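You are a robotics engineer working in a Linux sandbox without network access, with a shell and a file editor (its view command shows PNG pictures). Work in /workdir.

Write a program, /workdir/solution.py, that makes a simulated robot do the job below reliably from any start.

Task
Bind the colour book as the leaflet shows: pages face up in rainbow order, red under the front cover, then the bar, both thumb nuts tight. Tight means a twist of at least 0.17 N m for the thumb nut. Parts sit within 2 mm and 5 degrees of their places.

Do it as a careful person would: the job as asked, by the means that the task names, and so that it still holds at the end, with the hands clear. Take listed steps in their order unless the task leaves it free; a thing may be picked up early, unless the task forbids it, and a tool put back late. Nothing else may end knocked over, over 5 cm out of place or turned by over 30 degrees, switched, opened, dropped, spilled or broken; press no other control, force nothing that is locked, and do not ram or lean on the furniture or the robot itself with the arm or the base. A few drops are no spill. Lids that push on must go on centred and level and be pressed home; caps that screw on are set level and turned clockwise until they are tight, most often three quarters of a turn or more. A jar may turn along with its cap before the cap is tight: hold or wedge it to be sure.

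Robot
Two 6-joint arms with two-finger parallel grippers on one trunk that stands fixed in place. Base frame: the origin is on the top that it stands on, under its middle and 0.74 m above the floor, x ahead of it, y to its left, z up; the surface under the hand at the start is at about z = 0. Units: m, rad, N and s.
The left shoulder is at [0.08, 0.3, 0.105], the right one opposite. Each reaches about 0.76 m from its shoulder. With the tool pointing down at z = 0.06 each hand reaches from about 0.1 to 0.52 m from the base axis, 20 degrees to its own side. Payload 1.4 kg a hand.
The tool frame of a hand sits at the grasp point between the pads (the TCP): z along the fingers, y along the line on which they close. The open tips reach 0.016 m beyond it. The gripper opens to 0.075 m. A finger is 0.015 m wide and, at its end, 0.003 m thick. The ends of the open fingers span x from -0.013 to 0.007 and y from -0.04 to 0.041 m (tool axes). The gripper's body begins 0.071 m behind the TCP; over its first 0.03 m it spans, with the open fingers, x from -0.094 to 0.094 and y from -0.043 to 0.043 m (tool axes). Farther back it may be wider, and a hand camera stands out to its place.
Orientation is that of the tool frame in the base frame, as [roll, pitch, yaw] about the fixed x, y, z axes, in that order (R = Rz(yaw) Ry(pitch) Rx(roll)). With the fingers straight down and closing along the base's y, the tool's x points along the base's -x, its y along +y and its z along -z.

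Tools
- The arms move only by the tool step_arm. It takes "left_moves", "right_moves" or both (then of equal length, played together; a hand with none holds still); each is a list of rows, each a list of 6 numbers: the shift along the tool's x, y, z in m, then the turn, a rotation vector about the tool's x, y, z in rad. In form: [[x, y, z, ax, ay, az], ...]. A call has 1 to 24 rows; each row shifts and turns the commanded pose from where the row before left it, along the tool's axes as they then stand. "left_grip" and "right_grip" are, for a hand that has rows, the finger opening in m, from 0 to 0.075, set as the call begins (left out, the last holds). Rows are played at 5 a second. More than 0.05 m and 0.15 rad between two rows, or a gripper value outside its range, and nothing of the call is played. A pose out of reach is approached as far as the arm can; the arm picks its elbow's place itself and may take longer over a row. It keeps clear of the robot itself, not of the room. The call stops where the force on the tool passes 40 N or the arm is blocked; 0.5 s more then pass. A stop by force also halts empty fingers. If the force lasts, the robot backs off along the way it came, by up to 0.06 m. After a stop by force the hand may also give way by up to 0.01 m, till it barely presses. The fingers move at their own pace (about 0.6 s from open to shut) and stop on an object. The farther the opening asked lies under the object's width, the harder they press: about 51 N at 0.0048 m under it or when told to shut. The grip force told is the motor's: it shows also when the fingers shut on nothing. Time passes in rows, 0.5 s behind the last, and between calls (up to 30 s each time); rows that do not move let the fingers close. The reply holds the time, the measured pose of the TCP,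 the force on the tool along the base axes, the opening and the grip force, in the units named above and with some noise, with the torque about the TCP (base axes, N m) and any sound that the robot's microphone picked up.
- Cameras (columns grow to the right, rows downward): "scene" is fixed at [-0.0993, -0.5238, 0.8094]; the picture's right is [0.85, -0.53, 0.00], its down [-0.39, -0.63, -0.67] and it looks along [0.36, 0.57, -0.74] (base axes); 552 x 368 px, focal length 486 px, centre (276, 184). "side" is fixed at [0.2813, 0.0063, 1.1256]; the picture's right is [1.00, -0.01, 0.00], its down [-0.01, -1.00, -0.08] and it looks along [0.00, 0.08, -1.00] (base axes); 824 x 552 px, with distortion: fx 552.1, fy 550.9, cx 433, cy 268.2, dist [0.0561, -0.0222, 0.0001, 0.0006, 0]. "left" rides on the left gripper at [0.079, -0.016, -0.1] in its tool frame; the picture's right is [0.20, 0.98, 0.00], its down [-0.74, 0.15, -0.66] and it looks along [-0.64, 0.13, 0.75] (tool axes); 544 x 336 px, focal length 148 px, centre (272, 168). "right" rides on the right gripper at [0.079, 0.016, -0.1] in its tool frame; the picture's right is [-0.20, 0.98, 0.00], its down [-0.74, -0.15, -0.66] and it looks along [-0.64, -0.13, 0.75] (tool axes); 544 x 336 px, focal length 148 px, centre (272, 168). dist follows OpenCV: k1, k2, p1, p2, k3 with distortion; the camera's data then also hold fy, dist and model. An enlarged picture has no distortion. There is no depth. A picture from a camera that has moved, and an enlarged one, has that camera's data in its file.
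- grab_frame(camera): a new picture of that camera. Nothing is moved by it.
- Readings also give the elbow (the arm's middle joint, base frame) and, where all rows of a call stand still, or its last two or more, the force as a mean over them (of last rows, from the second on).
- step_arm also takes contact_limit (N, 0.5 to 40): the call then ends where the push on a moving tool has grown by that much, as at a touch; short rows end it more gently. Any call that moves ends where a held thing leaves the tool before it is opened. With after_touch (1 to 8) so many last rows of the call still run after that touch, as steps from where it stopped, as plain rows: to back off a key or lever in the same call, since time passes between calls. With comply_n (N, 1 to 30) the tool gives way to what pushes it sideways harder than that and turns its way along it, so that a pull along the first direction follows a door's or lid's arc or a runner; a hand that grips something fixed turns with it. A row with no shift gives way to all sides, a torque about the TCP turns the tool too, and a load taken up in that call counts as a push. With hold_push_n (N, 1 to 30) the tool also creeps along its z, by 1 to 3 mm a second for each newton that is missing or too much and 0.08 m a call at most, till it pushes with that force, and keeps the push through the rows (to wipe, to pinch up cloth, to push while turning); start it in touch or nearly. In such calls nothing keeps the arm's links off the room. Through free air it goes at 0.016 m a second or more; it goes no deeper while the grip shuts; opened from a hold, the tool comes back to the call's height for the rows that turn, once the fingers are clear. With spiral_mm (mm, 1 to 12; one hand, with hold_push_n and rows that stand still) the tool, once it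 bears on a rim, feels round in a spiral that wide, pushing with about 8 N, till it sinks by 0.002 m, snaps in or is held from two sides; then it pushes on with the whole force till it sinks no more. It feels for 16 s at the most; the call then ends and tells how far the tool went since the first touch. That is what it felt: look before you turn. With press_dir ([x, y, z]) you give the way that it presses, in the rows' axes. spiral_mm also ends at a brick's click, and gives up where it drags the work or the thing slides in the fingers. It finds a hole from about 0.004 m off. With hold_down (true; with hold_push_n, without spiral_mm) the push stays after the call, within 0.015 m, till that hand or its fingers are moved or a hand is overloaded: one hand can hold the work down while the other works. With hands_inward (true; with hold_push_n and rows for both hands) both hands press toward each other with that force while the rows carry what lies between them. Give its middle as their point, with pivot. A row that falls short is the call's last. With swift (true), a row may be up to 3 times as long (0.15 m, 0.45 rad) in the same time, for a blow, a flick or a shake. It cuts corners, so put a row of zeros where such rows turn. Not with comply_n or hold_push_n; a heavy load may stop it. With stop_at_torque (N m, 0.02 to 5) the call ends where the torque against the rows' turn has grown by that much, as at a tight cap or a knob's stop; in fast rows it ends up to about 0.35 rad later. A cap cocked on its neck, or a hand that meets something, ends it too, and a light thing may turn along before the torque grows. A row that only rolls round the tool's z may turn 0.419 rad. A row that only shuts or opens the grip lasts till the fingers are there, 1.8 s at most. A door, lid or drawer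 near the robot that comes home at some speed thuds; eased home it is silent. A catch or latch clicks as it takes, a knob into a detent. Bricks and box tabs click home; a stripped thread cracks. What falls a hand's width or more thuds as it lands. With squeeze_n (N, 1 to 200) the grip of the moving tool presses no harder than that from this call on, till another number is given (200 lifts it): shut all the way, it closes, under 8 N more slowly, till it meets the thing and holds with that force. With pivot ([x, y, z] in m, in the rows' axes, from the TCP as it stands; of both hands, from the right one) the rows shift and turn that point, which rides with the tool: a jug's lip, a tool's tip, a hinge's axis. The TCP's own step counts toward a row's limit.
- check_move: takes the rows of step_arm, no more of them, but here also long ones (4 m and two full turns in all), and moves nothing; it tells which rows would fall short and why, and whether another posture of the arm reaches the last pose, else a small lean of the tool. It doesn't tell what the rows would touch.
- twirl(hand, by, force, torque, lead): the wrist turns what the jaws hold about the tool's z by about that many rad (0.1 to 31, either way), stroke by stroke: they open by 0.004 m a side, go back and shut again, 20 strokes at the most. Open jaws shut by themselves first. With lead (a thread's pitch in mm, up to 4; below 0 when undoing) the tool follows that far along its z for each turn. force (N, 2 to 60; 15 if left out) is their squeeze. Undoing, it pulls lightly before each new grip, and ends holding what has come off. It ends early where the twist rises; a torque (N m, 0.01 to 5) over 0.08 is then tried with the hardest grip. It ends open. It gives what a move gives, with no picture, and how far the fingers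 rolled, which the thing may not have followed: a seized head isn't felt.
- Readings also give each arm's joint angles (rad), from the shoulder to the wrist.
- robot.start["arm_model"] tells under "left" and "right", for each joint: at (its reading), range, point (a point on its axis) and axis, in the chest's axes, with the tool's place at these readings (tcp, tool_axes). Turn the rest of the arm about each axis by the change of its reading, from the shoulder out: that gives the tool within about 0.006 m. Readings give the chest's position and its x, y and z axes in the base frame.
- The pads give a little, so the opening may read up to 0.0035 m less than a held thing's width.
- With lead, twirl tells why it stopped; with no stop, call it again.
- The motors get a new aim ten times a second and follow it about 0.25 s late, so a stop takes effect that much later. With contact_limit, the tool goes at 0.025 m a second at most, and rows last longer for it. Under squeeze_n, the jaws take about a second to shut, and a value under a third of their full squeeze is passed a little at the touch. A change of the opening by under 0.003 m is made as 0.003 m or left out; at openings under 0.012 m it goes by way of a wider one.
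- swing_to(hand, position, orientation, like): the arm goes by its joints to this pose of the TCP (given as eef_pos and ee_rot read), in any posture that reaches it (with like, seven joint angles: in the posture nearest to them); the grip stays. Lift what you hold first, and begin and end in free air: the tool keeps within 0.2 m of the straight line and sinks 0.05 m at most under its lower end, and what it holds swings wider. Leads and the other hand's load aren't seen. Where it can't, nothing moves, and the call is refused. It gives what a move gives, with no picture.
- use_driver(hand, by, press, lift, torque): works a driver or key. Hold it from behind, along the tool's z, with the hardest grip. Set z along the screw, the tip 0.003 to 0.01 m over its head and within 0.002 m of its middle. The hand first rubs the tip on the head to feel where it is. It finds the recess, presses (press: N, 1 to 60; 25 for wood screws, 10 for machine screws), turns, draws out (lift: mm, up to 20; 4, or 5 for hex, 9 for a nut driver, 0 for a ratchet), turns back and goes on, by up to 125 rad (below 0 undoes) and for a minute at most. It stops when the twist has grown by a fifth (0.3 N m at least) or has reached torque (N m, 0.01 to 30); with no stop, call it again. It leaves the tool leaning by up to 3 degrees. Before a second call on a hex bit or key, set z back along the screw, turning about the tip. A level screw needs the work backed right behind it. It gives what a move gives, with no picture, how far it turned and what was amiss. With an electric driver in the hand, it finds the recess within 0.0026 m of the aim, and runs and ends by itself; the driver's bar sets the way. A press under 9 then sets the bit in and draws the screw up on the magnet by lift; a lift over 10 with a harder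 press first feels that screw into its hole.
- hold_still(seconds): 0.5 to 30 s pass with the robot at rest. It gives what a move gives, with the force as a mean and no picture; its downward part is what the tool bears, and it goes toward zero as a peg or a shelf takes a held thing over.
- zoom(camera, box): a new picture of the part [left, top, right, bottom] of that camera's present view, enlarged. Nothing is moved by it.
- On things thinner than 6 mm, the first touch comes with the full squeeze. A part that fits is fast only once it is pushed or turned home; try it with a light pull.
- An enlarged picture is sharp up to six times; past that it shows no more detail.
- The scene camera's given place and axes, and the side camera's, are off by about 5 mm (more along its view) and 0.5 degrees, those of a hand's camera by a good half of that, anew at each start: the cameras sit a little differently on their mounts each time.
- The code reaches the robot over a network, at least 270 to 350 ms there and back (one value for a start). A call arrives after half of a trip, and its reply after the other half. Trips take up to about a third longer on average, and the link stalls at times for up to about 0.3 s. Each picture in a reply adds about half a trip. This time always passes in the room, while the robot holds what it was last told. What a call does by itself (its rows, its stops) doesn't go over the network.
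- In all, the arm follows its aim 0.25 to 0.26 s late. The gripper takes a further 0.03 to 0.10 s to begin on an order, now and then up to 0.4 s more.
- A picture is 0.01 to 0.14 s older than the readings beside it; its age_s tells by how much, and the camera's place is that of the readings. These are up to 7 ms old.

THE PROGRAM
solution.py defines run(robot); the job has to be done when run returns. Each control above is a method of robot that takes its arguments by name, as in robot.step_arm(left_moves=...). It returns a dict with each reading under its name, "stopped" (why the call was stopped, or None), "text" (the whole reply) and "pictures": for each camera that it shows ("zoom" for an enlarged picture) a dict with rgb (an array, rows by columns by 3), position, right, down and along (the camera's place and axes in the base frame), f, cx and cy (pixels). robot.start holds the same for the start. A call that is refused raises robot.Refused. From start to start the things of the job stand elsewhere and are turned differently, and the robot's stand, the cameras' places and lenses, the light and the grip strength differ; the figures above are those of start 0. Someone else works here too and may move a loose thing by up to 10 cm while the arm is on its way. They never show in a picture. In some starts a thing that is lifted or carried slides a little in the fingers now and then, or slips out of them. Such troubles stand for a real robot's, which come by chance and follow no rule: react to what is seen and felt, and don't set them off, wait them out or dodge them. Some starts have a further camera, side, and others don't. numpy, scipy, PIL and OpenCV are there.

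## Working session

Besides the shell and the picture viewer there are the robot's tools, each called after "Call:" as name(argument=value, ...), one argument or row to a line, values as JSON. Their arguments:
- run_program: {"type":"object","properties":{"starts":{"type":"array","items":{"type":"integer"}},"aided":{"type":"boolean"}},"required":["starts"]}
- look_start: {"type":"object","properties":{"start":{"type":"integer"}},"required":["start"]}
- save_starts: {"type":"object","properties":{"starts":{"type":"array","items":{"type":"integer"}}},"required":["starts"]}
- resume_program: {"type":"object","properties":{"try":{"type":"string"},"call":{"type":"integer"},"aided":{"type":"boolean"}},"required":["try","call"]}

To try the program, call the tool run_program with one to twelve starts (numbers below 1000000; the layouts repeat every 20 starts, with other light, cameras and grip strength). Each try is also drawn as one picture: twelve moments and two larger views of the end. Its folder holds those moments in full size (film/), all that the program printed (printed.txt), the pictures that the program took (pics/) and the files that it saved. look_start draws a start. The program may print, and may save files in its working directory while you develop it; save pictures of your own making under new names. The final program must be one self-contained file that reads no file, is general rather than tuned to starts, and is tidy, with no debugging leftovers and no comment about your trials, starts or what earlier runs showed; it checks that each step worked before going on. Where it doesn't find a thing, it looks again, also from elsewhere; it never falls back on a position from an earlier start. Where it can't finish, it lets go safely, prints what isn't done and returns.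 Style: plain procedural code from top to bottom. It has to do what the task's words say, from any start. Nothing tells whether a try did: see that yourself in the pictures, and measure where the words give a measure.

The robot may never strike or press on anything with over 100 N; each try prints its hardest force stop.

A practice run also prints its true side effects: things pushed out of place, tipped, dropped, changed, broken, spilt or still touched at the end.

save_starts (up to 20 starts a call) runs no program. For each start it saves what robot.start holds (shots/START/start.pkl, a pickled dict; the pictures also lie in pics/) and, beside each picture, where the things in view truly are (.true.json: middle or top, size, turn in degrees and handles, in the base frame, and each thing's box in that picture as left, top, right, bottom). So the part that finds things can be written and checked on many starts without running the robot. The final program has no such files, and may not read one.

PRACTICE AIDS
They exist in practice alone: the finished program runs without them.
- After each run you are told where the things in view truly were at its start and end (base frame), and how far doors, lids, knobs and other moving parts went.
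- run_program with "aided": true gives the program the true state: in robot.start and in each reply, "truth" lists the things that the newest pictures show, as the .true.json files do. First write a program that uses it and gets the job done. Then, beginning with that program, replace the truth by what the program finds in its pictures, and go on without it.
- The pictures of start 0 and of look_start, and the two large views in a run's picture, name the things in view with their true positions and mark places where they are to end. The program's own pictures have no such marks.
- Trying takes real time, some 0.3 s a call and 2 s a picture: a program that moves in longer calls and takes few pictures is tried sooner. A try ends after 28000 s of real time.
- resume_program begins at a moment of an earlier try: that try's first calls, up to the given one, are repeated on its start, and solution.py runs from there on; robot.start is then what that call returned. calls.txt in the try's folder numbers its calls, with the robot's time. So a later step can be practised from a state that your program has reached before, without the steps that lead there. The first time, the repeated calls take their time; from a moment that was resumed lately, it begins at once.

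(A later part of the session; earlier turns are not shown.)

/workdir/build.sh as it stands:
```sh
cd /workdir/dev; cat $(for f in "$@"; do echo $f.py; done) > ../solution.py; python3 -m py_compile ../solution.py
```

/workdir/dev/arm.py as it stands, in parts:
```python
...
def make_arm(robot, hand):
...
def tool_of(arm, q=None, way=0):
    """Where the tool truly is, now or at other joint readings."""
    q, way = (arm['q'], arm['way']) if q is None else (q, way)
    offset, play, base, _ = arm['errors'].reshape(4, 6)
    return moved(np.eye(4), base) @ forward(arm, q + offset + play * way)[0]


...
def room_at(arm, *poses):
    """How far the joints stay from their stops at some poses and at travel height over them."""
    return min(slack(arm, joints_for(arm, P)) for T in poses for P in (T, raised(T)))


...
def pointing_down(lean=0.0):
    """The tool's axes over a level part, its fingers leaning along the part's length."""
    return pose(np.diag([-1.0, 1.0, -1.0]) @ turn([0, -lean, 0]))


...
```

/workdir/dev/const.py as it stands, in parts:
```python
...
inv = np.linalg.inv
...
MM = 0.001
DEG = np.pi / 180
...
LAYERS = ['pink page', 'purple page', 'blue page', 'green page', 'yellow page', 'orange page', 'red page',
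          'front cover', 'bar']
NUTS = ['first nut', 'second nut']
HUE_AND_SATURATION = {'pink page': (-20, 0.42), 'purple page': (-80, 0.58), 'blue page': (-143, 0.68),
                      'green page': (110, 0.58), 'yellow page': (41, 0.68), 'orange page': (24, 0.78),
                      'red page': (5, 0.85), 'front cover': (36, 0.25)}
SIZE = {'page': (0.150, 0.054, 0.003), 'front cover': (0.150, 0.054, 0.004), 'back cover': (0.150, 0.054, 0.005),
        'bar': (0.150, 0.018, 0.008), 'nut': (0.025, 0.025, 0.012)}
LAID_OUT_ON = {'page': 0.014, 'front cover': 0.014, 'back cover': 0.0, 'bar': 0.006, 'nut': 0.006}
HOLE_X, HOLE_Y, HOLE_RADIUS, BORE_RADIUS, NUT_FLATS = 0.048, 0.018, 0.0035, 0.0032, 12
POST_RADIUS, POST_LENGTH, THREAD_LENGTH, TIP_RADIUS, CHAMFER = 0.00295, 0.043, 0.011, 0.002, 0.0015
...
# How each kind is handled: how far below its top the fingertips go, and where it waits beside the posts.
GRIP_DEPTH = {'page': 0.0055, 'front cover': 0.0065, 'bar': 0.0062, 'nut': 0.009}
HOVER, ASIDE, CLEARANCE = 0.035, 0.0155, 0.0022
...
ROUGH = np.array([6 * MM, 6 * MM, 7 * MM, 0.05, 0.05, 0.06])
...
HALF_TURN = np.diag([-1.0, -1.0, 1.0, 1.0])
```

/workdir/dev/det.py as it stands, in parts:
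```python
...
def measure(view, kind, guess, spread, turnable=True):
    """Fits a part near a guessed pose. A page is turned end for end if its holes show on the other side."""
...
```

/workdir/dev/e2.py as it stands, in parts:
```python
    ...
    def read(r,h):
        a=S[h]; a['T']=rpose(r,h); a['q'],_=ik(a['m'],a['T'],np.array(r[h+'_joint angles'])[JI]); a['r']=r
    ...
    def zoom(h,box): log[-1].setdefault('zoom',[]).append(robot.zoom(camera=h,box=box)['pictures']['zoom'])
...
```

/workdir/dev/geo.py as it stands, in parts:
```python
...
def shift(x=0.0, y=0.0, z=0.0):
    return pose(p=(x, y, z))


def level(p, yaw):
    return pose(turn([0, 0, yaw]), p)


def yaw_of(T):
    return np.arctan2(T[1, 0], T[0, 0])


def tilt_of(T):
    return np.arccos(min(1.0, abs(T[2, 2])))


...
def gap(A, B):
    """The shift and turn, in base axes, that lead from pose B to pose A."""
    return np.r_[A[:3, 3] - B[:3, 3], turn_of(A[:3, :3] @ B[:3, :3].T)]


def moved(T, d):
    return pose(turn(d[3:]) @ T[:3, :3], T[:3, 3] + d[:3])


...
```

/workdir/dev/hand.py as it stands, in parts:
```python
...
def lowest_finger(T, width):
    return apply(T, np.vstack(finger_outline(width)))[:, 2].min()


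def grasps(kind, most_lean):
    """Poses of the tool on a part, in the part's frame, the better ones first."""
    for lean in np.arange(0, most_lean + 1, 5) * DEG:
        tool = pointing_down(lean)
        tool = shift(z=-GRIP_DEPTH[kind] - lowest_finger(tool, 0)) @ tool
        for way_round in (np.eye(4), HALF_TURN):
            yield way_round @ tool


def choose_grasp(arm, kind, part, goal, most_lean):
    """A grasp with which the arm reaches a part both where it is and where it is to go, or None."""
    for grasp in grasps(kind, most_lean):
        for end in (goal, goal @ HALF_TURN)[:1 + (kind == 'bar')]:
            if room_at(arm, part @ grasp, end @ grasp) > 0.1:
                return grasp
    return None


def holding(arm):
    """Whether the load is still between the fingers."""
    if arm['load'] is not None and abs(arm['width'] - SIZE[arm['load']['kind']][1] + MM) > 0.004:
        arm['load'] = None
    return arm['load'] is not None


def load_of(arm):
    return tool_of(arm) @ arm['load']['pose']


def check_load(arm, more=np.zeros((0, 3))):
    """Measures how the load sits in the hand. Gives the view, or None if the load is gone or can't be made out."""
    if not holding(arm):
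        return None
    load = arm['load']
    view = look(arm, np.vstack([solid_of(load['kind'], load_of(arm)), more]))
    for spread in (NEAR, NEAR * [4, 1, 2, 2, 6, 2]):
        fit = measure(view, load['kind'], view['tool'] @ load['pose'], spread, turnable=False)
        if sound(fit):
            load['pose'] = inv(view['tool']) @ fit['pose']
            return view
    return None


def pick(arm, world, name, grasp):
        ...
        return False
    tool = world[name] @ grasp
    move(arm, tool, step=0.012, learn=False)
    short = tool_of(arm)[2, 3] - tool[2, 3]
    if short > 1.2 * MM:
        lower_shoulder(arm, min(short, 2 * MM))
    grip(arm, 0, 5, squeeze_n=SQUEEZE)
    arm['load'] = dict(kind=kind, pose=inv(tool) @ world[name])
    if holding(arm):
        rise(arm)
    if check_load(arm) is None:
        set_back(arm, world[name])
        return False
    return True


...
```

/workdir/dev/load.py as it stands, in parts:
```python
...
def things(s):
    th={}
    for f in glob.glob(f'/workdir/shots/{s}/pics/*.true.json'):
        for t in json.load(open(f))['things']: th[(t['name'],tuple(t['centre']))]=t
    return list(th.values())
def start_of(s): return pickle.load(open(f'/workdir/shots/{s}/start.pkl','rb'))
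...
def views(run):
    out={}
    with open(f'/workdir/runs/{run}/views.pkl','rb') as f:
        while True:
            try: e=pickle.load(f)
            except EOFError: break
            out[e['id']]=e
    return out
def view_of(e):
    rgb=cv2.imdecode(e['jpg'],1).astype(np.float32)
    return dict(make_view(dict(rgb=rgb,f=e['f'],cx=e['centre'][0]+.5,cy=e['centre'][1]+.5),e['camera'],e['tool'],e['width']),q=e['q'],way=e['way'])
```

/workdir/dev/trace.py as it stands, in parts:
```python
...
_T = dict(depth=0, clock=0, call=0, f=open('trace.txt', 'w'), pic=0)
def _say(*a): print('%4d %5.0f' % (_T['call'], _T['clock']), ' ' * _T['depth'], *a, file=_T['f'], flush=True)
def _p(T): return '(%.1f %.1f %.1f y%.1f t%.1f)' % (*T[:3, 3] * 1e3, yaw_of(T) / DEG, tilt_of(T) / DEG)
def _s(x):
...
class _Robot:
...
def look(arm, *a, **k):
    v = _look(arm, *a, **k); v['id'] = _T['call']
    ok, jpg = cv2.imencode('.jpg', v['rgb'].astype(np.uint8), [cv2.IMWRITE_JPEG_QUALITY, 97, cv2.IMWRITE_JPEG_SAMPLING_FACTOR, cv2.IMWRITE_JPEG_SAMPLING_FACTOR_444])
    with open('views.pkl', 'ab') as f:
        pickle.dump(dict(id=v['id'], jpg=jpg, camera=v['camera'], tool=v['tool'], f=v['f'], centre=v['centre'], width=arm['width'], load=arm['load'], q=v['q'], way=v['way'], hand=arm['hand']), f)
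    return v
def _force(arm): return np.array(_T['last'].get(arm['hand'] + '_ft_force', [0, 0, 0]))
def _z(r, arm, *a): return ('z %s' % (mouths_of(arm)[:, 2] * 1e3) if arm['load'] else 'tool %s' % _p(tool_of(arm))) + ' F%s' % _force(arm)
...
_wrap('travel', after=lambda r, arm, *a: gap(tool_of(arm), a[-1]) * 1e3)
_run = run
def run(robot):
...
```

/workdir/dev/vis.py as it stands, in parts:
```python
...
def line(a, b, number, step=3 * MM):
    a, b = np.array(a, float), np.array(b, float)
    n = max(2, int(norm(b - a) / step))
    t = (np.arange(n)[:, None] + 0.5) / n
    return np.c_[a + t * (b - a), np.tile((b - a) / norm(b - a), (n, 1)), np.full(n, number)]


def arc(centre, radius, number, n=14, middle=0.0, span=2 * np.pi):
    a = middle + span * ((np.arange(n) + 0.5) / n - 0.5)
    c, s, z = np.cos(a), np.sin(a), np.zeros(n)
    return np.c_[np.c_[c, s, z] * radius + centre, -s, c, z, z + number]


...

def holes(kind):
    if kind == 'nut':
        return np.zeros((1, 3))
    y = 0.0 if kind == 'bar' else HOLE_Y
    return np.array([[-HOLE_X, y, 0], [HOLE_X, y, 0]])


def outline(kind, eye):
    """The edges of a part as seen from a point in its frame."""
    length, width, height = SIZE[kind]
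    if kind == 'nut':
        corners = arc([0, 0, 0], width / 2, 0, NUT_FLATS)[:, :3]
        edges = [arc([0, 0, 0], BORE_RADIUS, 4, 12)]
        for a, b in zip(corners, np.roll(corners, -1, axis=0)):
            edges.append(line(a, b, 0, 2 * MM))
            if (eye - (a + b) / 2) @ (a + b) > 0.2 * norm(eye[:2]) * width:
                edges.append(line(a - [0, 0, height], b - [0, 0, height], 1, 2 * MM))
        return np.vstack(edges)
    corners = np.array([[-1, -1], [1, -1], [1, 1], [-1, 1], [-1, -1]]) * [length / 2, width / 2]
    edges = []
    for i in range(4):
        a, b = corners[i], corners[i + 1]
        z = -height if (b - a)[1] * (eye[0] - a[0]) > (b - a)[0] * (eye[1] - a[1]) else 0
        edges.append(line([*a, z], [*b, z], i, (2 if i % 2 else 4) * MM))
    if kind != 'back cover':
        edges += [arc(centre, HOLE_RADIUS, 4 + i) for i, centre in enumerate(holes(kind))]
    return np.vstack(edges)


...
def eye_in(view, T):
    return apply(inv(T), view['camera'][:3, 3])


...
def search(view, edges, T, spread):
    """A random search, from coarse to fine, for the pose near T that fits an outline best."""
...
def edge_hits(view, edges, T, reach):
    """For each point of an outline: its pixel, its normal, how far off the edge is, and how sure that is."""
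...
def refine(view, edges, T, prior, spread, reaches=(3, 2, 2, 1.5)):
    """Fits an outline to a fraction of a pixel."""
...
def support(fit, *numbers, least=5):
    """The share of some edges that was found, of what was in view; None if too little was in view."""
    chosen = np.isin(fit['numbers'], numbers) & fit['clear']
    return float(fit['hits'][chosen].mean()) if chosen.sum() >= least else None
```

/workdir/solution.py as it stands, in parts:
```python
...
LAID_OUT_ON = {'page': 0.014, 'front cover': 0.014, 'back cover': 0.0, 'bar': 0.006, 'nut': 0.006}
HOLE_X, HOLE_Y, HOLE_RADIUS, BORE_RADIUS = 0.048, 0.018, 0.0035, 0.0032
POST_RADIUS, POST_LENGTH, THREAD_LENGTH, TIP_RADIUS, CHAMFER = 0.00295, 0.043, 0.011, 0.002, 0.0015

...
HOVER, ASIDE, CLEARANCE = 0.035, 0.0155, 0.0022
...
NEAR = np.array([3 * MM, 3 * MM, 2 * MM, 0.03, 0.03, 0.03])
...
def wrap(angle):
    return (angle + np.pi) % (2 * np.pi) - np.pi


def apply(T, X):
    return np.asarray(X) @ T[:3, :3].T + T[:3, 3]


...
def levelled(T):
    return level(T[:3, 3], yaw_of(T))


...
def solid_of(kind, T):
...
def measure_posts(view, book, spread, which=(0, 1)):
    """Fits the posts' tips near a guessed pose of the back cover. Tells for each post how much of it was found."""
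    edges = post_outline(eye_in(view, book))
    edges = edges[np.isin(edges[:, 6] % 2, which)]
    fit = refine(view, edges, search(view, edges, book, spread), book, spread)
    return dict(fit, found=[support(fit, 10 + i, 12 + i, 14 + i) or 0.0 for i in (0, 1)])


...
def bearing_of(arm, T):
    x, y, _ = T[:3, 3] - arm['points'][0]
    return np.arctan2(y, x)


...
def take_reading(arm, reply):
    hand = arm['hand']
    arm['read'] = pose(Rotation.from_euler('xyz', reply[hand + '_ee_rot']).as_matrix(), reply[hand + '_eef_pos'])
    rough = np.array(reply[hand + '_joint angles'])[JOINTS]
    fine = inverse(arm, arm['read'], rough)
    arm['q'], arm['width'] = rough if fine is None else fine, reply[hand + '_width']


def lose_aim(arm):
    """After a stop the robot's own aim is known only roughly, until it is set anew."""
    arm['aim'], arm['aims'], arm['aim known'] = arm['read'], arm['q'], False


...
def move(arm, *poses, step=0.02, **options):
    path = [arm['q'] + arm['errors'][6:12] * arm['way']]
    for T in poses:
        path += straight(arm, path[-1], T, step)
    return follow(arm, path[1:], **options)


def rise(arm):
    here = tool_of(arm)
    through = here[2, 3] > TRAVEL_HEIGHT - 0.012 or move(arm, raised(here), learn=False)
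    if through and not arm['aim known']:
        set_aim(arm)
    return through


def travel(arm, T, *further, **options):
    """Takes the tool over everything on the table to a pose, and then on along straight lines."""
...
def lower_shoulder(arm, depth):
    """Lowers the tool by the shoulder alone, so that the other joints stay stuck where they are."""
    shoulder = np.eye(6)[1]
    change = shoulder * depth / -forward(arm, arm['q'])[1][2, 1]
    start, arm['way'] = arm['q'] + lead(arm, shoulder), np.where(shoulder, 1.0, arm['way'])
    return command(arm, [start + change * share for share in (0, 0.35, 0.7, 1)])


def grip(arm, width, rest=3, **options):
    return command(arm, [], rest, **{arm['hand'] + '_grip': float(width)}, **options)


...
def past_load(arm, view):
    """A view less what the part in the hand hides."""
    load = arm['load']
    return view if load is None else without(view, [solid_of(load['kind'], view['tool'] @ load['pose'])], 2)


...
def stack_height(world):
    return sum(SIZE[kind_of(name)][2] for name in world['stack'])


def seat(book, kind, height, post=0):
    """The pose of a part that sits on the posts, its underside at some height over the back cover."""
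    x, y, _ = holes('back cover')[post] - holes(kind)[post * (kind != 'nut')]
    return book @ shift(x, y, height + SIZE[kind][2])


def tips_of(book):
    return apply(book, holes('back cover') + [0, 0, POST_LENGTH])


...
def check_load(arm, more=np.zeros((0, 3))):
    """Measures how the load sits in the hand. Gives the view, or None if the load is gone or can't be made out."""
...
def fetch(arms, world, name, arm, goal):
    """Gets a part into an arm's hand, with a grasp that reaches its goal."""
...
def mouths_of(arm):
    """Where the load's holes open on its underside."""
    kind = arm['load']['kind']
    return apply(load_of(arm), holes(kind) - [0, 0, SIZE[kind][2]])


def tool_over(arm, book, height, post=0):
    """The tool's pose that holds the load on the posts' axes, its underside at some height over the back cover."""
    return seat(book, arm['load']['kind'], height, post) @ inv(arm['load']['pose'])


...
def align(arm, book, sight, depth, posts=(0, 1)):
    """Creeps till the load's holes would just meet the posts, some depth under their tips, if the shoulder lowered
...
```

View /tmp/a.png

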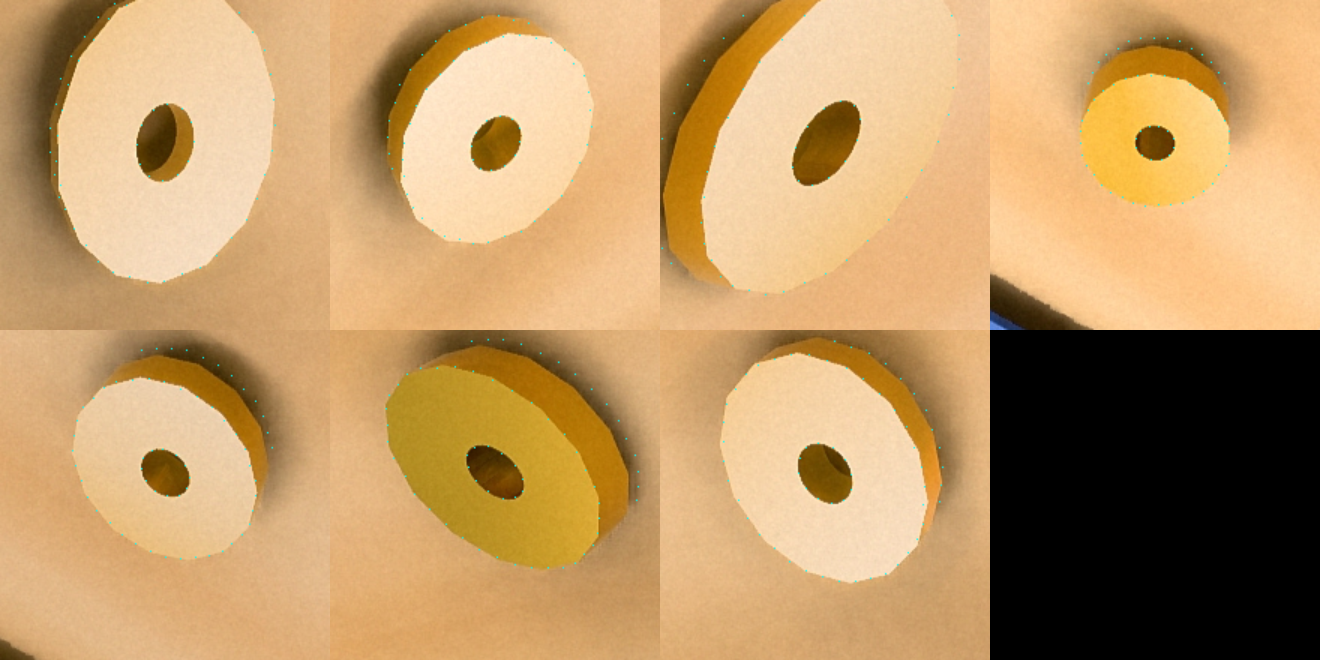

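```bash
cd /workdir; cat > /tmp/t1.py <<'E'
exec(open('/workdir/dev/load.py').read())
V=views('017_start3'); ims=[]
L=((9,(262,-255.6,18.8)),(22,(265.4,-246.3,19.3)),(23,(268.2,-174.3,14.8)),(30,(268.7,-170.1,12.2)),(31,(265.2,-242.8,18.3)),(38,(265,-248.2,12.4)),(39,(264.7,-173.2,19.6)))
vs={i:view_of(V[i]) for i,_ in L}
for N in (12,14,16,18):
  for H in (7,8,9):
    NUT_FLATS=N; SIZE['nut']=(0.025,0.025,H*MM)
    fs=[measure(vs[i],'nut',level(np.array(p)*MM,0),ROUGH) for i,p in L]
    print(N,H,np.round([np.mean([support(f,k) or 0 for f in fs]) for k in (0,1,4)],2),np.array([f['pose'][2,3] for f in fs])*1e3,np.array([yaw_of(f['pose'])/DEG for f in fs]).round(1))
E
python3 /tmp/t1.py; grep -n " nut " runs/017_start*/trace.txt | awk '/h0\.[4-9]/' | wc -l
```

```text
12 7 [0.75 0.32 0.98] [20.838 24.609 23.841 22.068 23.129 19.394 23.218] [  6.3   9.    2.    1.7 -12.3 -13.6  -1.1]
12 8 [0.75 0.66 1.  ] [20.97  23.333 23.783 24.214 25.781 21.84  22.216] [-1.9 14.6 12.6  5.   1.8 -6.2 -0.3]
12 9 [0.77 0.89 0.98] [20.497 21.743 22.353 21.95  22.508 20.485 21.501] [-1.6  7.  19.  -4.1 -4.3 -7.5 -1.6]
14 7 [0.94 0.18 1.  ] [19.257 21.174 20.89  21.455 21.017 19.245 20.135] [ 6.2 -0.6 -0.6 -0.3 -0.1 -0.3 -0.5]
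14 8 [0.93 0.65 1.  ] [18.986 22.326 23.541 22.653 22.208 19.352 20.801] [ 6.2 -0.6 24.4 -0.6  0.  -0.4 -0.8]
14 9 [0.94 0.98 0.98] [18.859 20.918 20.7   21.023 21.019 19.451 19.912] [ 6.2 25.  -0.4 -0.2 -0.1 -0.3 -0.5]
16 7 [0.82 0.2  0.91] [18.151 21.383 20.116 21.505 21.346 16.853 20.717] [  2.5  -9.9  20.3  -0.4   4.1 -15.3  -1.8]
16 8 [0.79 0.66 0.97] [18.397 22.244 23.904 22.218 21.639 20.801 20.274] [ 3.4  5.9  5.9  6.1 -8.  -8.  -0.9]
16 9 [0.87 0.92 0.91] [17.964 20.195 20.53  20.49  20.22  18.534 19.078] [ -1.5   7.6  24.1  -1.4   2.7 -15.7  -2.2]
18 7 [0.82 0.27 0.94] [17.59  20.925 26.489 20.062 20.148 17.259 20.584] [  4.8   6.9   5.7  -1.   -0.6 -13.5  -3.6]
18 8 [0.81 0.67 0.95] [17.589 21.306 23.011 21.853 21.483 20.902 20.182] [-8.4 -8.5  3.  -2.   7.  -7.9 -3.7]
18 9 [0.87 0.92 0.92] [17.22  19.511 19.542 19.932 19.608 18.112 18.426] [-10.4   0.1   3.1  -5.1   5.3 -11.3  -2.5]
37
```

```bash
cd /workdir; python3 - <<'E'
p='dev/const.py'; s=open(p).read()
s=s.replace("'nut': (0.025, 0.025, 0.012)","'nut': (0.0253, 0.0253, 0.012)").replace("BORE_RADIUS, NUT_FLATS = 0.048, 0.018, 0.0035, 0.0032, 12","BORE_RADIUS = 0.048, 0.018, 0.0035, 0.0032\nNUT_FLATS, NUT_WHEEL = 14, 0.009")
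open(p,'w').write(s)
p='dev/vis.py'; s=open(p).read()
s=s.replace("line(a - [0, 0, height], b - [0, 0, height], 1, 2 * MM)","line(a - [0, 0, NUT_WHEEL], b - [0, 0, NUT_WHEEL], 1, 1.8 * MM)").replace("line(a, b, 0, 2 * MM)","line(a, b, 0, 1.8 * MM)")
open(p,'w').write(s)
E
cat > /tmp/t1.py <<'E'
exec(open('/workdir/dev/load.py').read())
import re
data=[]
for run in ('017_start3','017_start8','017_start11'):
    V=views(run)
    for l in open(f'/workdir/runs/{run}/trace.txt'):
        m=re.search(r'measure v(\d+) nut .*fit\[nut \((\S+) (\S+) (\S+) .* h(\S+) hs',l)
        if m and float(m[5])>0.4 and V[int(m[1])]['f']>300:
            v=view_of(V[int(m[1])]); f=measure(v,'nut',level(np.array([float(m[k]) for k in (2,3,4)])*MM,0),ROUGH)
            data.append((v,f['pose'])); print(run,m[1],f['pose'][:3,3]*1e3,round(yaw_of(f['pose'])/DEG,1),round(tilt_of(f['pose'])/DEG,1),np.round(f['sides'],2),round(f['holes'],2),f['colour'])
def cost():
    out=[]
    for v,T in data:
        e=outline('nut',eye_in(v,T)); f=refine(v,e,T,T,ROUGH)
        uv,n,off,w,cl=edge_hits(v,e,f['pose'],2)
        out.append([np.sqrt((w*off**2)[e[:,6]==k].sum()/(w[e[:,6]==k].sum()+1e-6)) for k in (0,1,4)])
    return np.mean(out,0)
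for b in (3.0,3.1,3.2,3.3,3.4):
    BORE_RADIUS=b*MM; print('bore',b,cost())
BORE_RADIUS=3.2*MM
for h in (8.6,8.8,9,9.2,9.4):
    NUT_WHEEL=h*MM; print('wheel',h,cost())
E
python3 /tmp/t1.py
```

```text
017_start3 9 [ 262.168 -255.295   16.458] 6.2 1.0 [0.95 0.98] 0.6 [33.969  0.299  0.958]
017_start3 22 [ 265.699 -246.179   18.728] -0.4 0.2 [0.97 0.98] 0.58 [33.812  0.283  0.992]
017_start3 23 [ 266.291 -175.666   18.577] -0.3 0.1 [0.81 0.98] 0.59 [32.663  0.331  0.967]
017_start3 30 [ 265.4   -172.273   19.061] -0.2 0.5 [0.96 0.98] 0.52 [40.535  0.639  0.995]
017_start3 31 [ 264.832 -242.831   18.897] -0.3 0.3 [0.92 0.98] 0.6 [33.34   0.333  0.925]
017_start3 38 [ 264.368 -244.633   17.393] -0.4 0.3 [0.97 0.99] 0.45 [43.345  0.792  0.758]
017_start3 39 [ 264.932 -173.979   17.73 ] -0.4 0.3 [0.98 0.98] 0.62 [32.318  0.279  0.964]
017_start8 27 [ 258.554 -133.703   18.831] 9.5 1.5 [0.95 0.97] 0.58 [34.633  0.583  0.871]
017_start8 28 [265.912 -74.018  19.819] -0.1 1.5 [0.88 0.93] 0.54 [39.784  0.859  0.726]
017_start8 38 [ 258.787 -136.635   17.291] 9.5 0.7 [0.93 0.96] 0.51 [40.675  0.9    0.669]
017_start8 39 [266.213 -77.117  18.803] -0.6 0.6 [0.65 0.97] 0.63 [32.854  0.479  0.991]
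017_start8 48 [ 259.306 -137.251   16.637] 9.4 0.5 [0.77 0.97] 0.46 [38.575  0.937  0.606]
017_start8 49 [267.094 -77.963  17.377] -0.8 0.2 [0.88 0.97] 0.42 [39.167  0.824  0.882]
017_start8 101 [269.661 -82.119  16.26 ] 0.2 0.6 [0.98 0.98] 0.41 [43.841  0.952  0.462]
017_start11 30 [213.857  30.309  20.595] 0.0 0.9 [0.96 0.99] 0.69 [37.771  0.742  0.811]
017_start11 43 [227.795 -49.965  17.873] -8.3 0.3 [0.91 0.92] 0.42 [39.834  0.928  0.605]
017_start11 44 [210.24   30.352  18.496] 0.3 0.3 [0.9  0.98] 0.54 [39.895  0.876  0.606]
017_start11 56 [370.016  53.39    3.811] 6.8 3.3 [0.19 0.28] -0.44 [29.884  0.691  0.287]
017_start11 83 [215.755  21.364  17.773] 0.1 0.7 [0.93 0.95] 0.49 [43.02   0.918  0.554]
017_start11 97 [215.491  24.125  17.696] -0.1 0.2 [0.84 0.98] 0.51 [39.16   0.944  0.71 ]
bore 3.0 [0.204 0.246 1.228]
bore 3.1 [0.199 0.247 0.894]
bore 3.2 [0.205 0.25  0.548]
bore 3.3 [0.21  0.247 0.286]
bore 3.4 [0.207 0.244 0.534]
wheel 8.6 [0.248 0.469 0.519]
wheel 8.8 [0.221 0.339 0.539]
wheel 9 [0.205 0.25  0.548]
wheel 9.2 [0.217 0.22  0.554]
wheel 9.4 [0.249 0.236 0.527]
```

```bash
cd /workdir; python3 - <<'E'
p='dev/const.py'; s=open(p).read()
s=s.replace("0.0035, 0.0032\nNUT_FLATS, NUT_WHEEL = 14, 0.009","0.0035, 0.0033\nNUT_FLATS, NUT_WHEEL = 14, 0.0091")
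s=s.replace("'bar': 0.0062, 'nut': 0.009}","'bar': 0.0062, 'nut': 0.0085}")
open(p,'w').write(s)
p='dev/vis.py'; s=open(p).read()
s=s.replace("corners = arc([0, 0, 0], width / 2, 0, NUT_FLATS)[:, :3]","corners = arc([0, 0, 0], width / 2, 0, NUT_FLATS, np.pi / 2)[:, :3]")
s=s.replace('''def holes(kind):''','''def symmetries(kind):
    """The turns that leave a part as it is."""
    n = {'bar': 2, 'nut': NUT_FLATS}.get(kind, 1)
    return [level([0, 0, 0], 2 * np.pi * i / n) for i in range(n)]


def holes(kind):''')
open(p,'w').write(s)
p='dev/hand.py'; s=open(p).read()
old=s[s.index("def grasps("):s.index("def holding(")]
new='''def choose_grasp(arm, kind, part, goal, most_lean):
    """A pose of the tool on a part, in its frame, that the arm reaches both where it is and at its goal; or None."""
    for lean in np.arange(0, most_lean + 1, 5) * DEG:
        tool = pointing_down(lean)
        tool = shift(z=-GRIP_DEPTH[kind] - lowest_finger(tool, 0)) @ tool
        grasps = [way_round @ tool for way_round in (symmetries(kind) if kind == 'nut' else symmetries('bar'))]
        for room, i in sorted((-room_at(arm, part @ grasp), i) for i, grasp in enumerate(grasps)):
            if -room > 0.1 and any(room_at(arm, goal @ end @ grasps[i]) > 0.1 for end in symmetries(kind)):
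                return grasps[i]
    return None


def turn_to_suit(arm, goal):
    """Takes a symmetric load to be turned so that the arm has the most room at a goal."""
    load = arm['load']
    load['pose'] = max((load['pose'] @ end for end in symmetries(load['kind'])),
                       key=lambda held: room_at(arm, goal @ inv(held)))


'''
s=s.replace(old,new)
s=s.replace('''        load = arm['load']
        load['pose'] = max((load['pose'], load['pose'] @ HALF_TURN)[:1 + (kind == 'bar')],
                           key=lambda held: room_at(arm, goal @ inv(held)))
''','''        turn_to_suit(arm, goal)
''')
s=s.replace('''    if holding(arm):
        tool = place @ inv''','''    if holding(arm):
        turn_to_suit(arm, place)
        tool = place @ inv''')
open(p,'w').write(s)
E
cat > dev/mkstate.py <<'E'
# rebuilds the program's state at the end of a run that saved none
import sys,re
from scipy.optimize import least_squares
exec(open('/workdir/dev/load.py').read())
run,start=sys.argv[1],int(sys.argv[2])
class R: pass
r=R(); r.start=start_of(start)
V=views(run); T=open(f'/workdir/runs/{run}/trace.txt').read()
arms=[]
for h in ('left','right'):
    arm=make_arm(r,h)
    e0=np.array(eval(re.findall(r' calibrate %s = None \(\d+, (\[.*\])\)'%h[0].upper(),T)[-1]))/1e3
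    last=int(re.search(r'(\d+) +\d+ +name_marks',T)[1])
    vs=[e for i,e in V.items() if e['hand']==h and i>last][:60]
    def res(x):
        arm['errors']=x
        return np.r_[np.concatenate([gap(tool_of(arm,e['q'],e['way']),e['tool']) for e in vs])*1e4,(x-e0)*1e2]
    arm['errors']=least_squares(res,e0).x; print(h,len(vs),np.abs(res(arm['errors'])).max())
    arm['mount']=inv(moved(np.eye(4),arm['errors'][18:]))@inv(vs[0]['tool'])@vs[0]['camera']
    del arm['robot']; arms.append(arm)
m=re.findall(r'posts\[\((\S+) (\S+) (\S+) y(\S+) ',T)[-1]
world={'stack':list(LAYERS),'nuts on':[],'last seen':{},'colours':dict(HUE_AND_SATURATION),'book':level([float(m[0])*MM,float(m[1])*MM,0.005],float(m[3])*DEG)}
world['boards']=[level([float(a)*MM,float(b)*MM,0.017],float(c)*DEG) for a,b,c in re.findall(r'(?:page|cover)\((\S+) (\S+) \S+ y(\S+)',re.search(r'name_marks.*',T)[0])]
for n,t in zip(NUTS,[t for t in things(start) if 'nut' in t['name']]): world[n]=level([*t['centre'][:2],0.018],np.pi/2)
calls=open(f'/workdir/runs/{run}/calls.txt').read().split('\n')[-2].split()
pickle.dump(dict(call=int(calls[0]),clock=float(calls[1]),arms=arms,world=world,pictures={h:{k:(np.zeros((336,544,0)) if k=='rgb' else v) for k,v in r.start['pictures'][h].items()} for h in ('left','right')},at='end'),open(f'/workdir/runs/{run}/states.pkl','wb'))
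print(calls,world['book'][:3,3])
E
python3 dev/mkstate.py 017_start3 3; python3 dev/mkstate.py 017_start11 11; ls -la runs/017_start3/states.pkl
```

```text
left 60 0.04741285528601161
right 8 0.04560669343084897
['790', '1107.5', 's', 'step_arm'] [0.324 0.009 0.005]
left 60 0.0486711584402888
right 9 0.04925118998506395
['585', '849.4', 's', 'step_arm'] [0.279 0.214 0.005]
-rw-r--r-- 1 agent agent 6747 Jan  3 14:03 runs/017_start3/states.pkl
```

```bash
cd /workdir; python3 - <<'E'
p='dev/trace.py'; s=open(p).read()
old=s[s.index("_run = run"):]
new='''def _keep(name):
    f = globals()[name]
    def g(arms, world, *a):
        _save(arms, world, (name,) + a)
        return f(arms, world, *a)
    globals()[name] = g
def _save(arms, world, at):
    pictures = {h: {k: (np.zeros((336, 544, 0)) if k == 'rgb' else v) for k, v in arms[0]['robot'].start['pictures'][h].items()} for h in ('left', 'right')}
    with open('states.pkl', 'ab') as f:
        pickle.dump(dict(call=_T['call'], clock=_T['clock'], arms=[{k: v for k, v in arm.items() if k not in ('robot', 'sightings')} for arm in arms], world=world, pictures=pictures, at=at), f)
    _say('STATE', at)
for _n in ('add_layer', 'add_nut'):
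    if _n in globals(): _keep(_n)
_run = run
def run(robot):
    try:
        robot = _Robot(robot)
        if robot.start['clock'] < 1: return _run(robot)
        import base64, zlib
        states = pickle.loads(zlib.decompress(base64.b64decode(_STATES)))
        state = min(states, key=lambda s: abs(s['clock'] - robot.start['clock']))
        _T['call'], _T['clock'], _T['last'] = state['call'], robot.start['clock'], robot.start
        _say('RESUME', state['at'], state['clock'], list(robot.start))
        first, robot.start = robot.start, dict(robot.start, pictures=state['pictures'])
        for arm in state['arms']:
            arm['robot'] = robot
            if state['at'] == 'end': take_reading(arm, first); lose_aim(arm)
        globals().get('experiment', globals().get('bind'))(state['arms'], state['world'])
    except Exception:
        import traceback; _say(traceback.format_exc()); print(traceback.format_exc()[-600:])
'''
s=s.replace(old,new)
s=s.replace("def _force(arm)","def _truth(*names): return [(t['name'][-5:], t['centre'], t.get('yaw'), t.get('tilt')) for t in _T['last'].get('truth', []) if any(n in t['name'] for n in names)]\ndef _force(arm)")
open(p,'w').write(s)
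E
cat > dev/embed.py <<'E'
import sys,pickle,zlib,base64
out=[]
for a in sys.argv[1:]:
    run,call=a.split(':'); S=[]
    with open(f'/workdir/runs/{run}/states.pkl','rb') as f:
        while True:
            try: S.append(pickle.load(f))
            except EOFError: break
    s=min(S,key=lambda s:abs(s['call']-int(call))); print(run,s['call'],s['clock'],s['at']); out.append(s)
open('/workdir/solution.py','a').write('_STATES = %r\n'%base64.b64encode(zlib.compress(pickle.dumps(out))))
E
cat > dev/n1.py <<'E'


def stroke_of(arm, nut):
    """The longest clockwise turn that the arm can give a nut: the tool's first pose and the angle."""
    best, run = (None, 0.0), []
    for heading in bearing_of(arm, nut) + np.arange(110, -111, -5) * DEG:
        tool = level(nut[:3, 3], heading) @ pointing_down()
        run = run + [tool] if room_at(arm, tool) > 0.1 else []
        if (len(run) - 1) * 5 * DEG > best[1]:
            best = run[0], (len(run) - 1) * 5 * DEG
    return best


def twist(arm, centre, angle, sink=0.0, **options):
    tool, poses = tool_of(arm), []
    n = int(abs(angle) / 0.25) + 1
    for i in range(1, n + 1):
        poses.append(shift(*centre) @ level([0, 0, -sink * i / n], angle * i / n) @ shift(*-centre) @ tool)
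    return move(arm, *poses, learn=False, **options)


def experiment(arms, world):
    name = NUTS[0]
    post = 1
    nut = seat(world['book'], 'nut', POST_LENGTH, post)
    for arm in arms:
        _say(arm['hand'], _s(stroke_of(arm, nut)), _s(stroke_of(arm, seat(world['book'], 'nut', POST_LENGTH, 0))))
    arm = max(arms, key=lambda arm: stroke_of(arm, nut)[1])
    first, stroke = stroke_of(arm, nut)
    if not fetch(arms, world, name, arm, nut):
        return
    load = arm['load']
    book = world['book']
    load['pose'] = min((load['pose'] @ end for end in symmetries('nut')), key=lambda held: abs(wrap(yaw_of(nut @ inv(held)) - yaw_of(first) + 0.3)))
    height = stack_height(world) - SIZE['bar'][2]
    def report(tag):
        v = check_load(arm)
        view = past_load(arm, look(arm, solid_of('bar', seat(book, 'bar', height))))
        bar = measure(view, 'bar', seat(book, 'bar', height), NEAR)
        _say(tag, 'mouth-hole', (mouths_of(arm)[0] - apply(bar['pose'], holes('bar'))[post]) * 1e3, _truth('nut', 'bar', 'back'))
        return view, bar
    for _ in range(2):
        travel(arm, tool_over(arm, book, POST_LENGTH + 0.024, post))
        view, bar = report('high')
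        book = levelled(bar['pose']) @ inv(seat(np.eye(4), 'bar', height))
    posts = measure_posts(view, book, np.array([MM, MM, 0.3 * MM, 0.002, 0.002, 0.002]), [post])
    close = past_load(arm, look(arm, tips_of(book)[[post]]))
    posts = measure_posts(close, book, np.array([MM, MM, 0.1 * MM, 0, 0, 0]), [post])
    offset = inv(levelled(bar['pose'])) @ posts['pose']
    book = posts['pose']
    _say('offset', _p(offset))
    def sight(arm, book):
        view = past_load(arm, look(arm, solid_of('bar', book @ inv(offset))))
        fit = measure(view, 'bar', book @ inv(offset), NEAR * 0.4)
        book = levelled(fit['pose']) @ offset
        _say('M', (mouths_of(arm)[0] - tips_of(book)[post]) * 1e3)
        return book
    move(arm, tool_over(arm, book, POST_LENGTH + CLEARANCE + 0.5 * MM, post), step=0.006)
    check_load(arm)
    book = align(arm, book, sight, 0, (post,))
    arm['robot'].zoom(camera='scene', box=[180, 130, 380, 260])
    for d in (0.004, 0.003, 0.004):
        lower_shoulder(arm, d)
        report('down'); book = sight(arm, book)
    for angle in (0.8, 0.8, 0.8, 0.8):
        twist(arm, mouths_of(arm)[0], -angle, 0.002)
        report('turned'); book = sight(arm, book)
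        _say(_T['last']['text'][:0], arm['aims'] * 1e3 - arm['q'] * 1e3)
    move(arm, shift(z=0.003) @ tool_of(arm), learn=False)
    report('pulled'); book = sight(arm, book)
    grip(arm, 0.04)
    arm['load'] = None
    look(arm, mouths_of(dict(arm, load=load)))
    _say(_truth('nut', 'bar', 'back'))
    rise(arm)
    look(arm, tips_of(book))
    _say(_truth('nut', 'bar', 'back'))
E
sh build.sh const geo vis det arm seek hand n1 trace; python3 dev/embed.py 017_start3:790 017_start11:585
```

```text
017_start3 790 1107.5 end
017_start11 585 849.4 end
```

Call:
resume_program(
  try="017_start3",
  call=790,
  aided=true,
)

```text
start 3: the program ran to its end; ended at 1190 s after 69 calls; force stops 0; side effects: none; picture: runs/018_start3/film.png
truly, at the start (base frame, m): back cover middle [0.337, 0.001, 0.024], turned -90.0 degrees; pink page middle [0.354, 0.223, 0.016], turned 1.0 degrees; purple page middle [0.39, -0.411, 0.016], turned 0.0 degrees; blue page middle [0.39, -0.159, 0.016], turned 0.0 degrees; green page middle [0.349, 0.391, 0.016], turned 1.0 degrees; yellow page middle [0.356, 0.139, 0.016], turned 1.0 degrees; orange page middle [0.39, -0.327, 0.016], turned 0.0 degrees; red page middle [0.351, 0.307, 0.016], turned 1.0 degrees; front cover middle [0.39, -0.243, 0.016], turned 0.0 degrees; binding bar middle [0.229, 0.212, 0.01], turned -89.0 degrees; thumb nut middle [0.265, -0.175, 0.012], turned 180.0 degrees; thumb nut middle [0.265, -0.245, 0.012], turned 180.0 degrees; right page board middle [0.35, -0.285, 0.007], turned -90.0 degrees; left page board middle [0.313, 0.264, 0.007], turned -89.0 degrees; blue t-shirt middle [0.611, 0.389, 0.036], its own corners (two of the hem, then the upper outer ends) [[0.532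, 0.385, 0.005], [0.604, 0.393, 0.005], [0.66, 0.291, 0.005], [0.556, 0.466, 0.005]], the middle of its top edge [0.695, 0.367, 0.009], 21% lying open; washing basket middle [0.608, 0.38, 0.03], turned -90.0 degrees
truly, at the end (base frame, m): back cover middle [0.336, 0.008, 0.024], turned -95.0 degrees; pink page middle [0.336, 0.008, 0.006], turned -95.0 degrees; purple page middle [0.336, 0.008, 0.009], turned -95.0 degrees; blue page middle [0.336, 0.009, 0.012], turned -95.0 degrees; green page middle [0.336, 0.008, 0.015], turned -95.0 degrees; yellow page middle [0.336, 0.009, 0.018], turned -95.0 degrees; orange page middle [0.336, 0.009, 0.021], turned -95.0 degrees; red page middle [0.336, 0.009, 0.024], turned -95.0 degrees; front cover middle [0.335, 0.009, 0.027], turned -95.0 degrees; binding bar middle [0.353, 0.007, 0.033], turned -95.0 degrees; thumb nut middle [0.35, -0.041, 0.049], turned 153.0 degrees; thumb nut middle [0.265, -0.245, 0.012], turned 180.0 degrees; left page board middle [0.313, 0.264, 0.007], turned -89.0 degrees; colour book leaflet middle [0.592, -0.047, 0.133], turned -91.0 degrees; right page board middle [0.35, -0.285, 0.007], turned -90.0 degrees; blue t-shirt middle [0.611, 0.389, 0.036], its own corners (two of the hem, then the upper outer ends) [[0.532, 0.385, 0.005], [0.604, 0.393, 0.005], [0.66, 0.291, 0.005], [0.556, 0.466, 0.005]], the middle of its top edge [0.695, 0.367, 0.009], 21% lying open
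```

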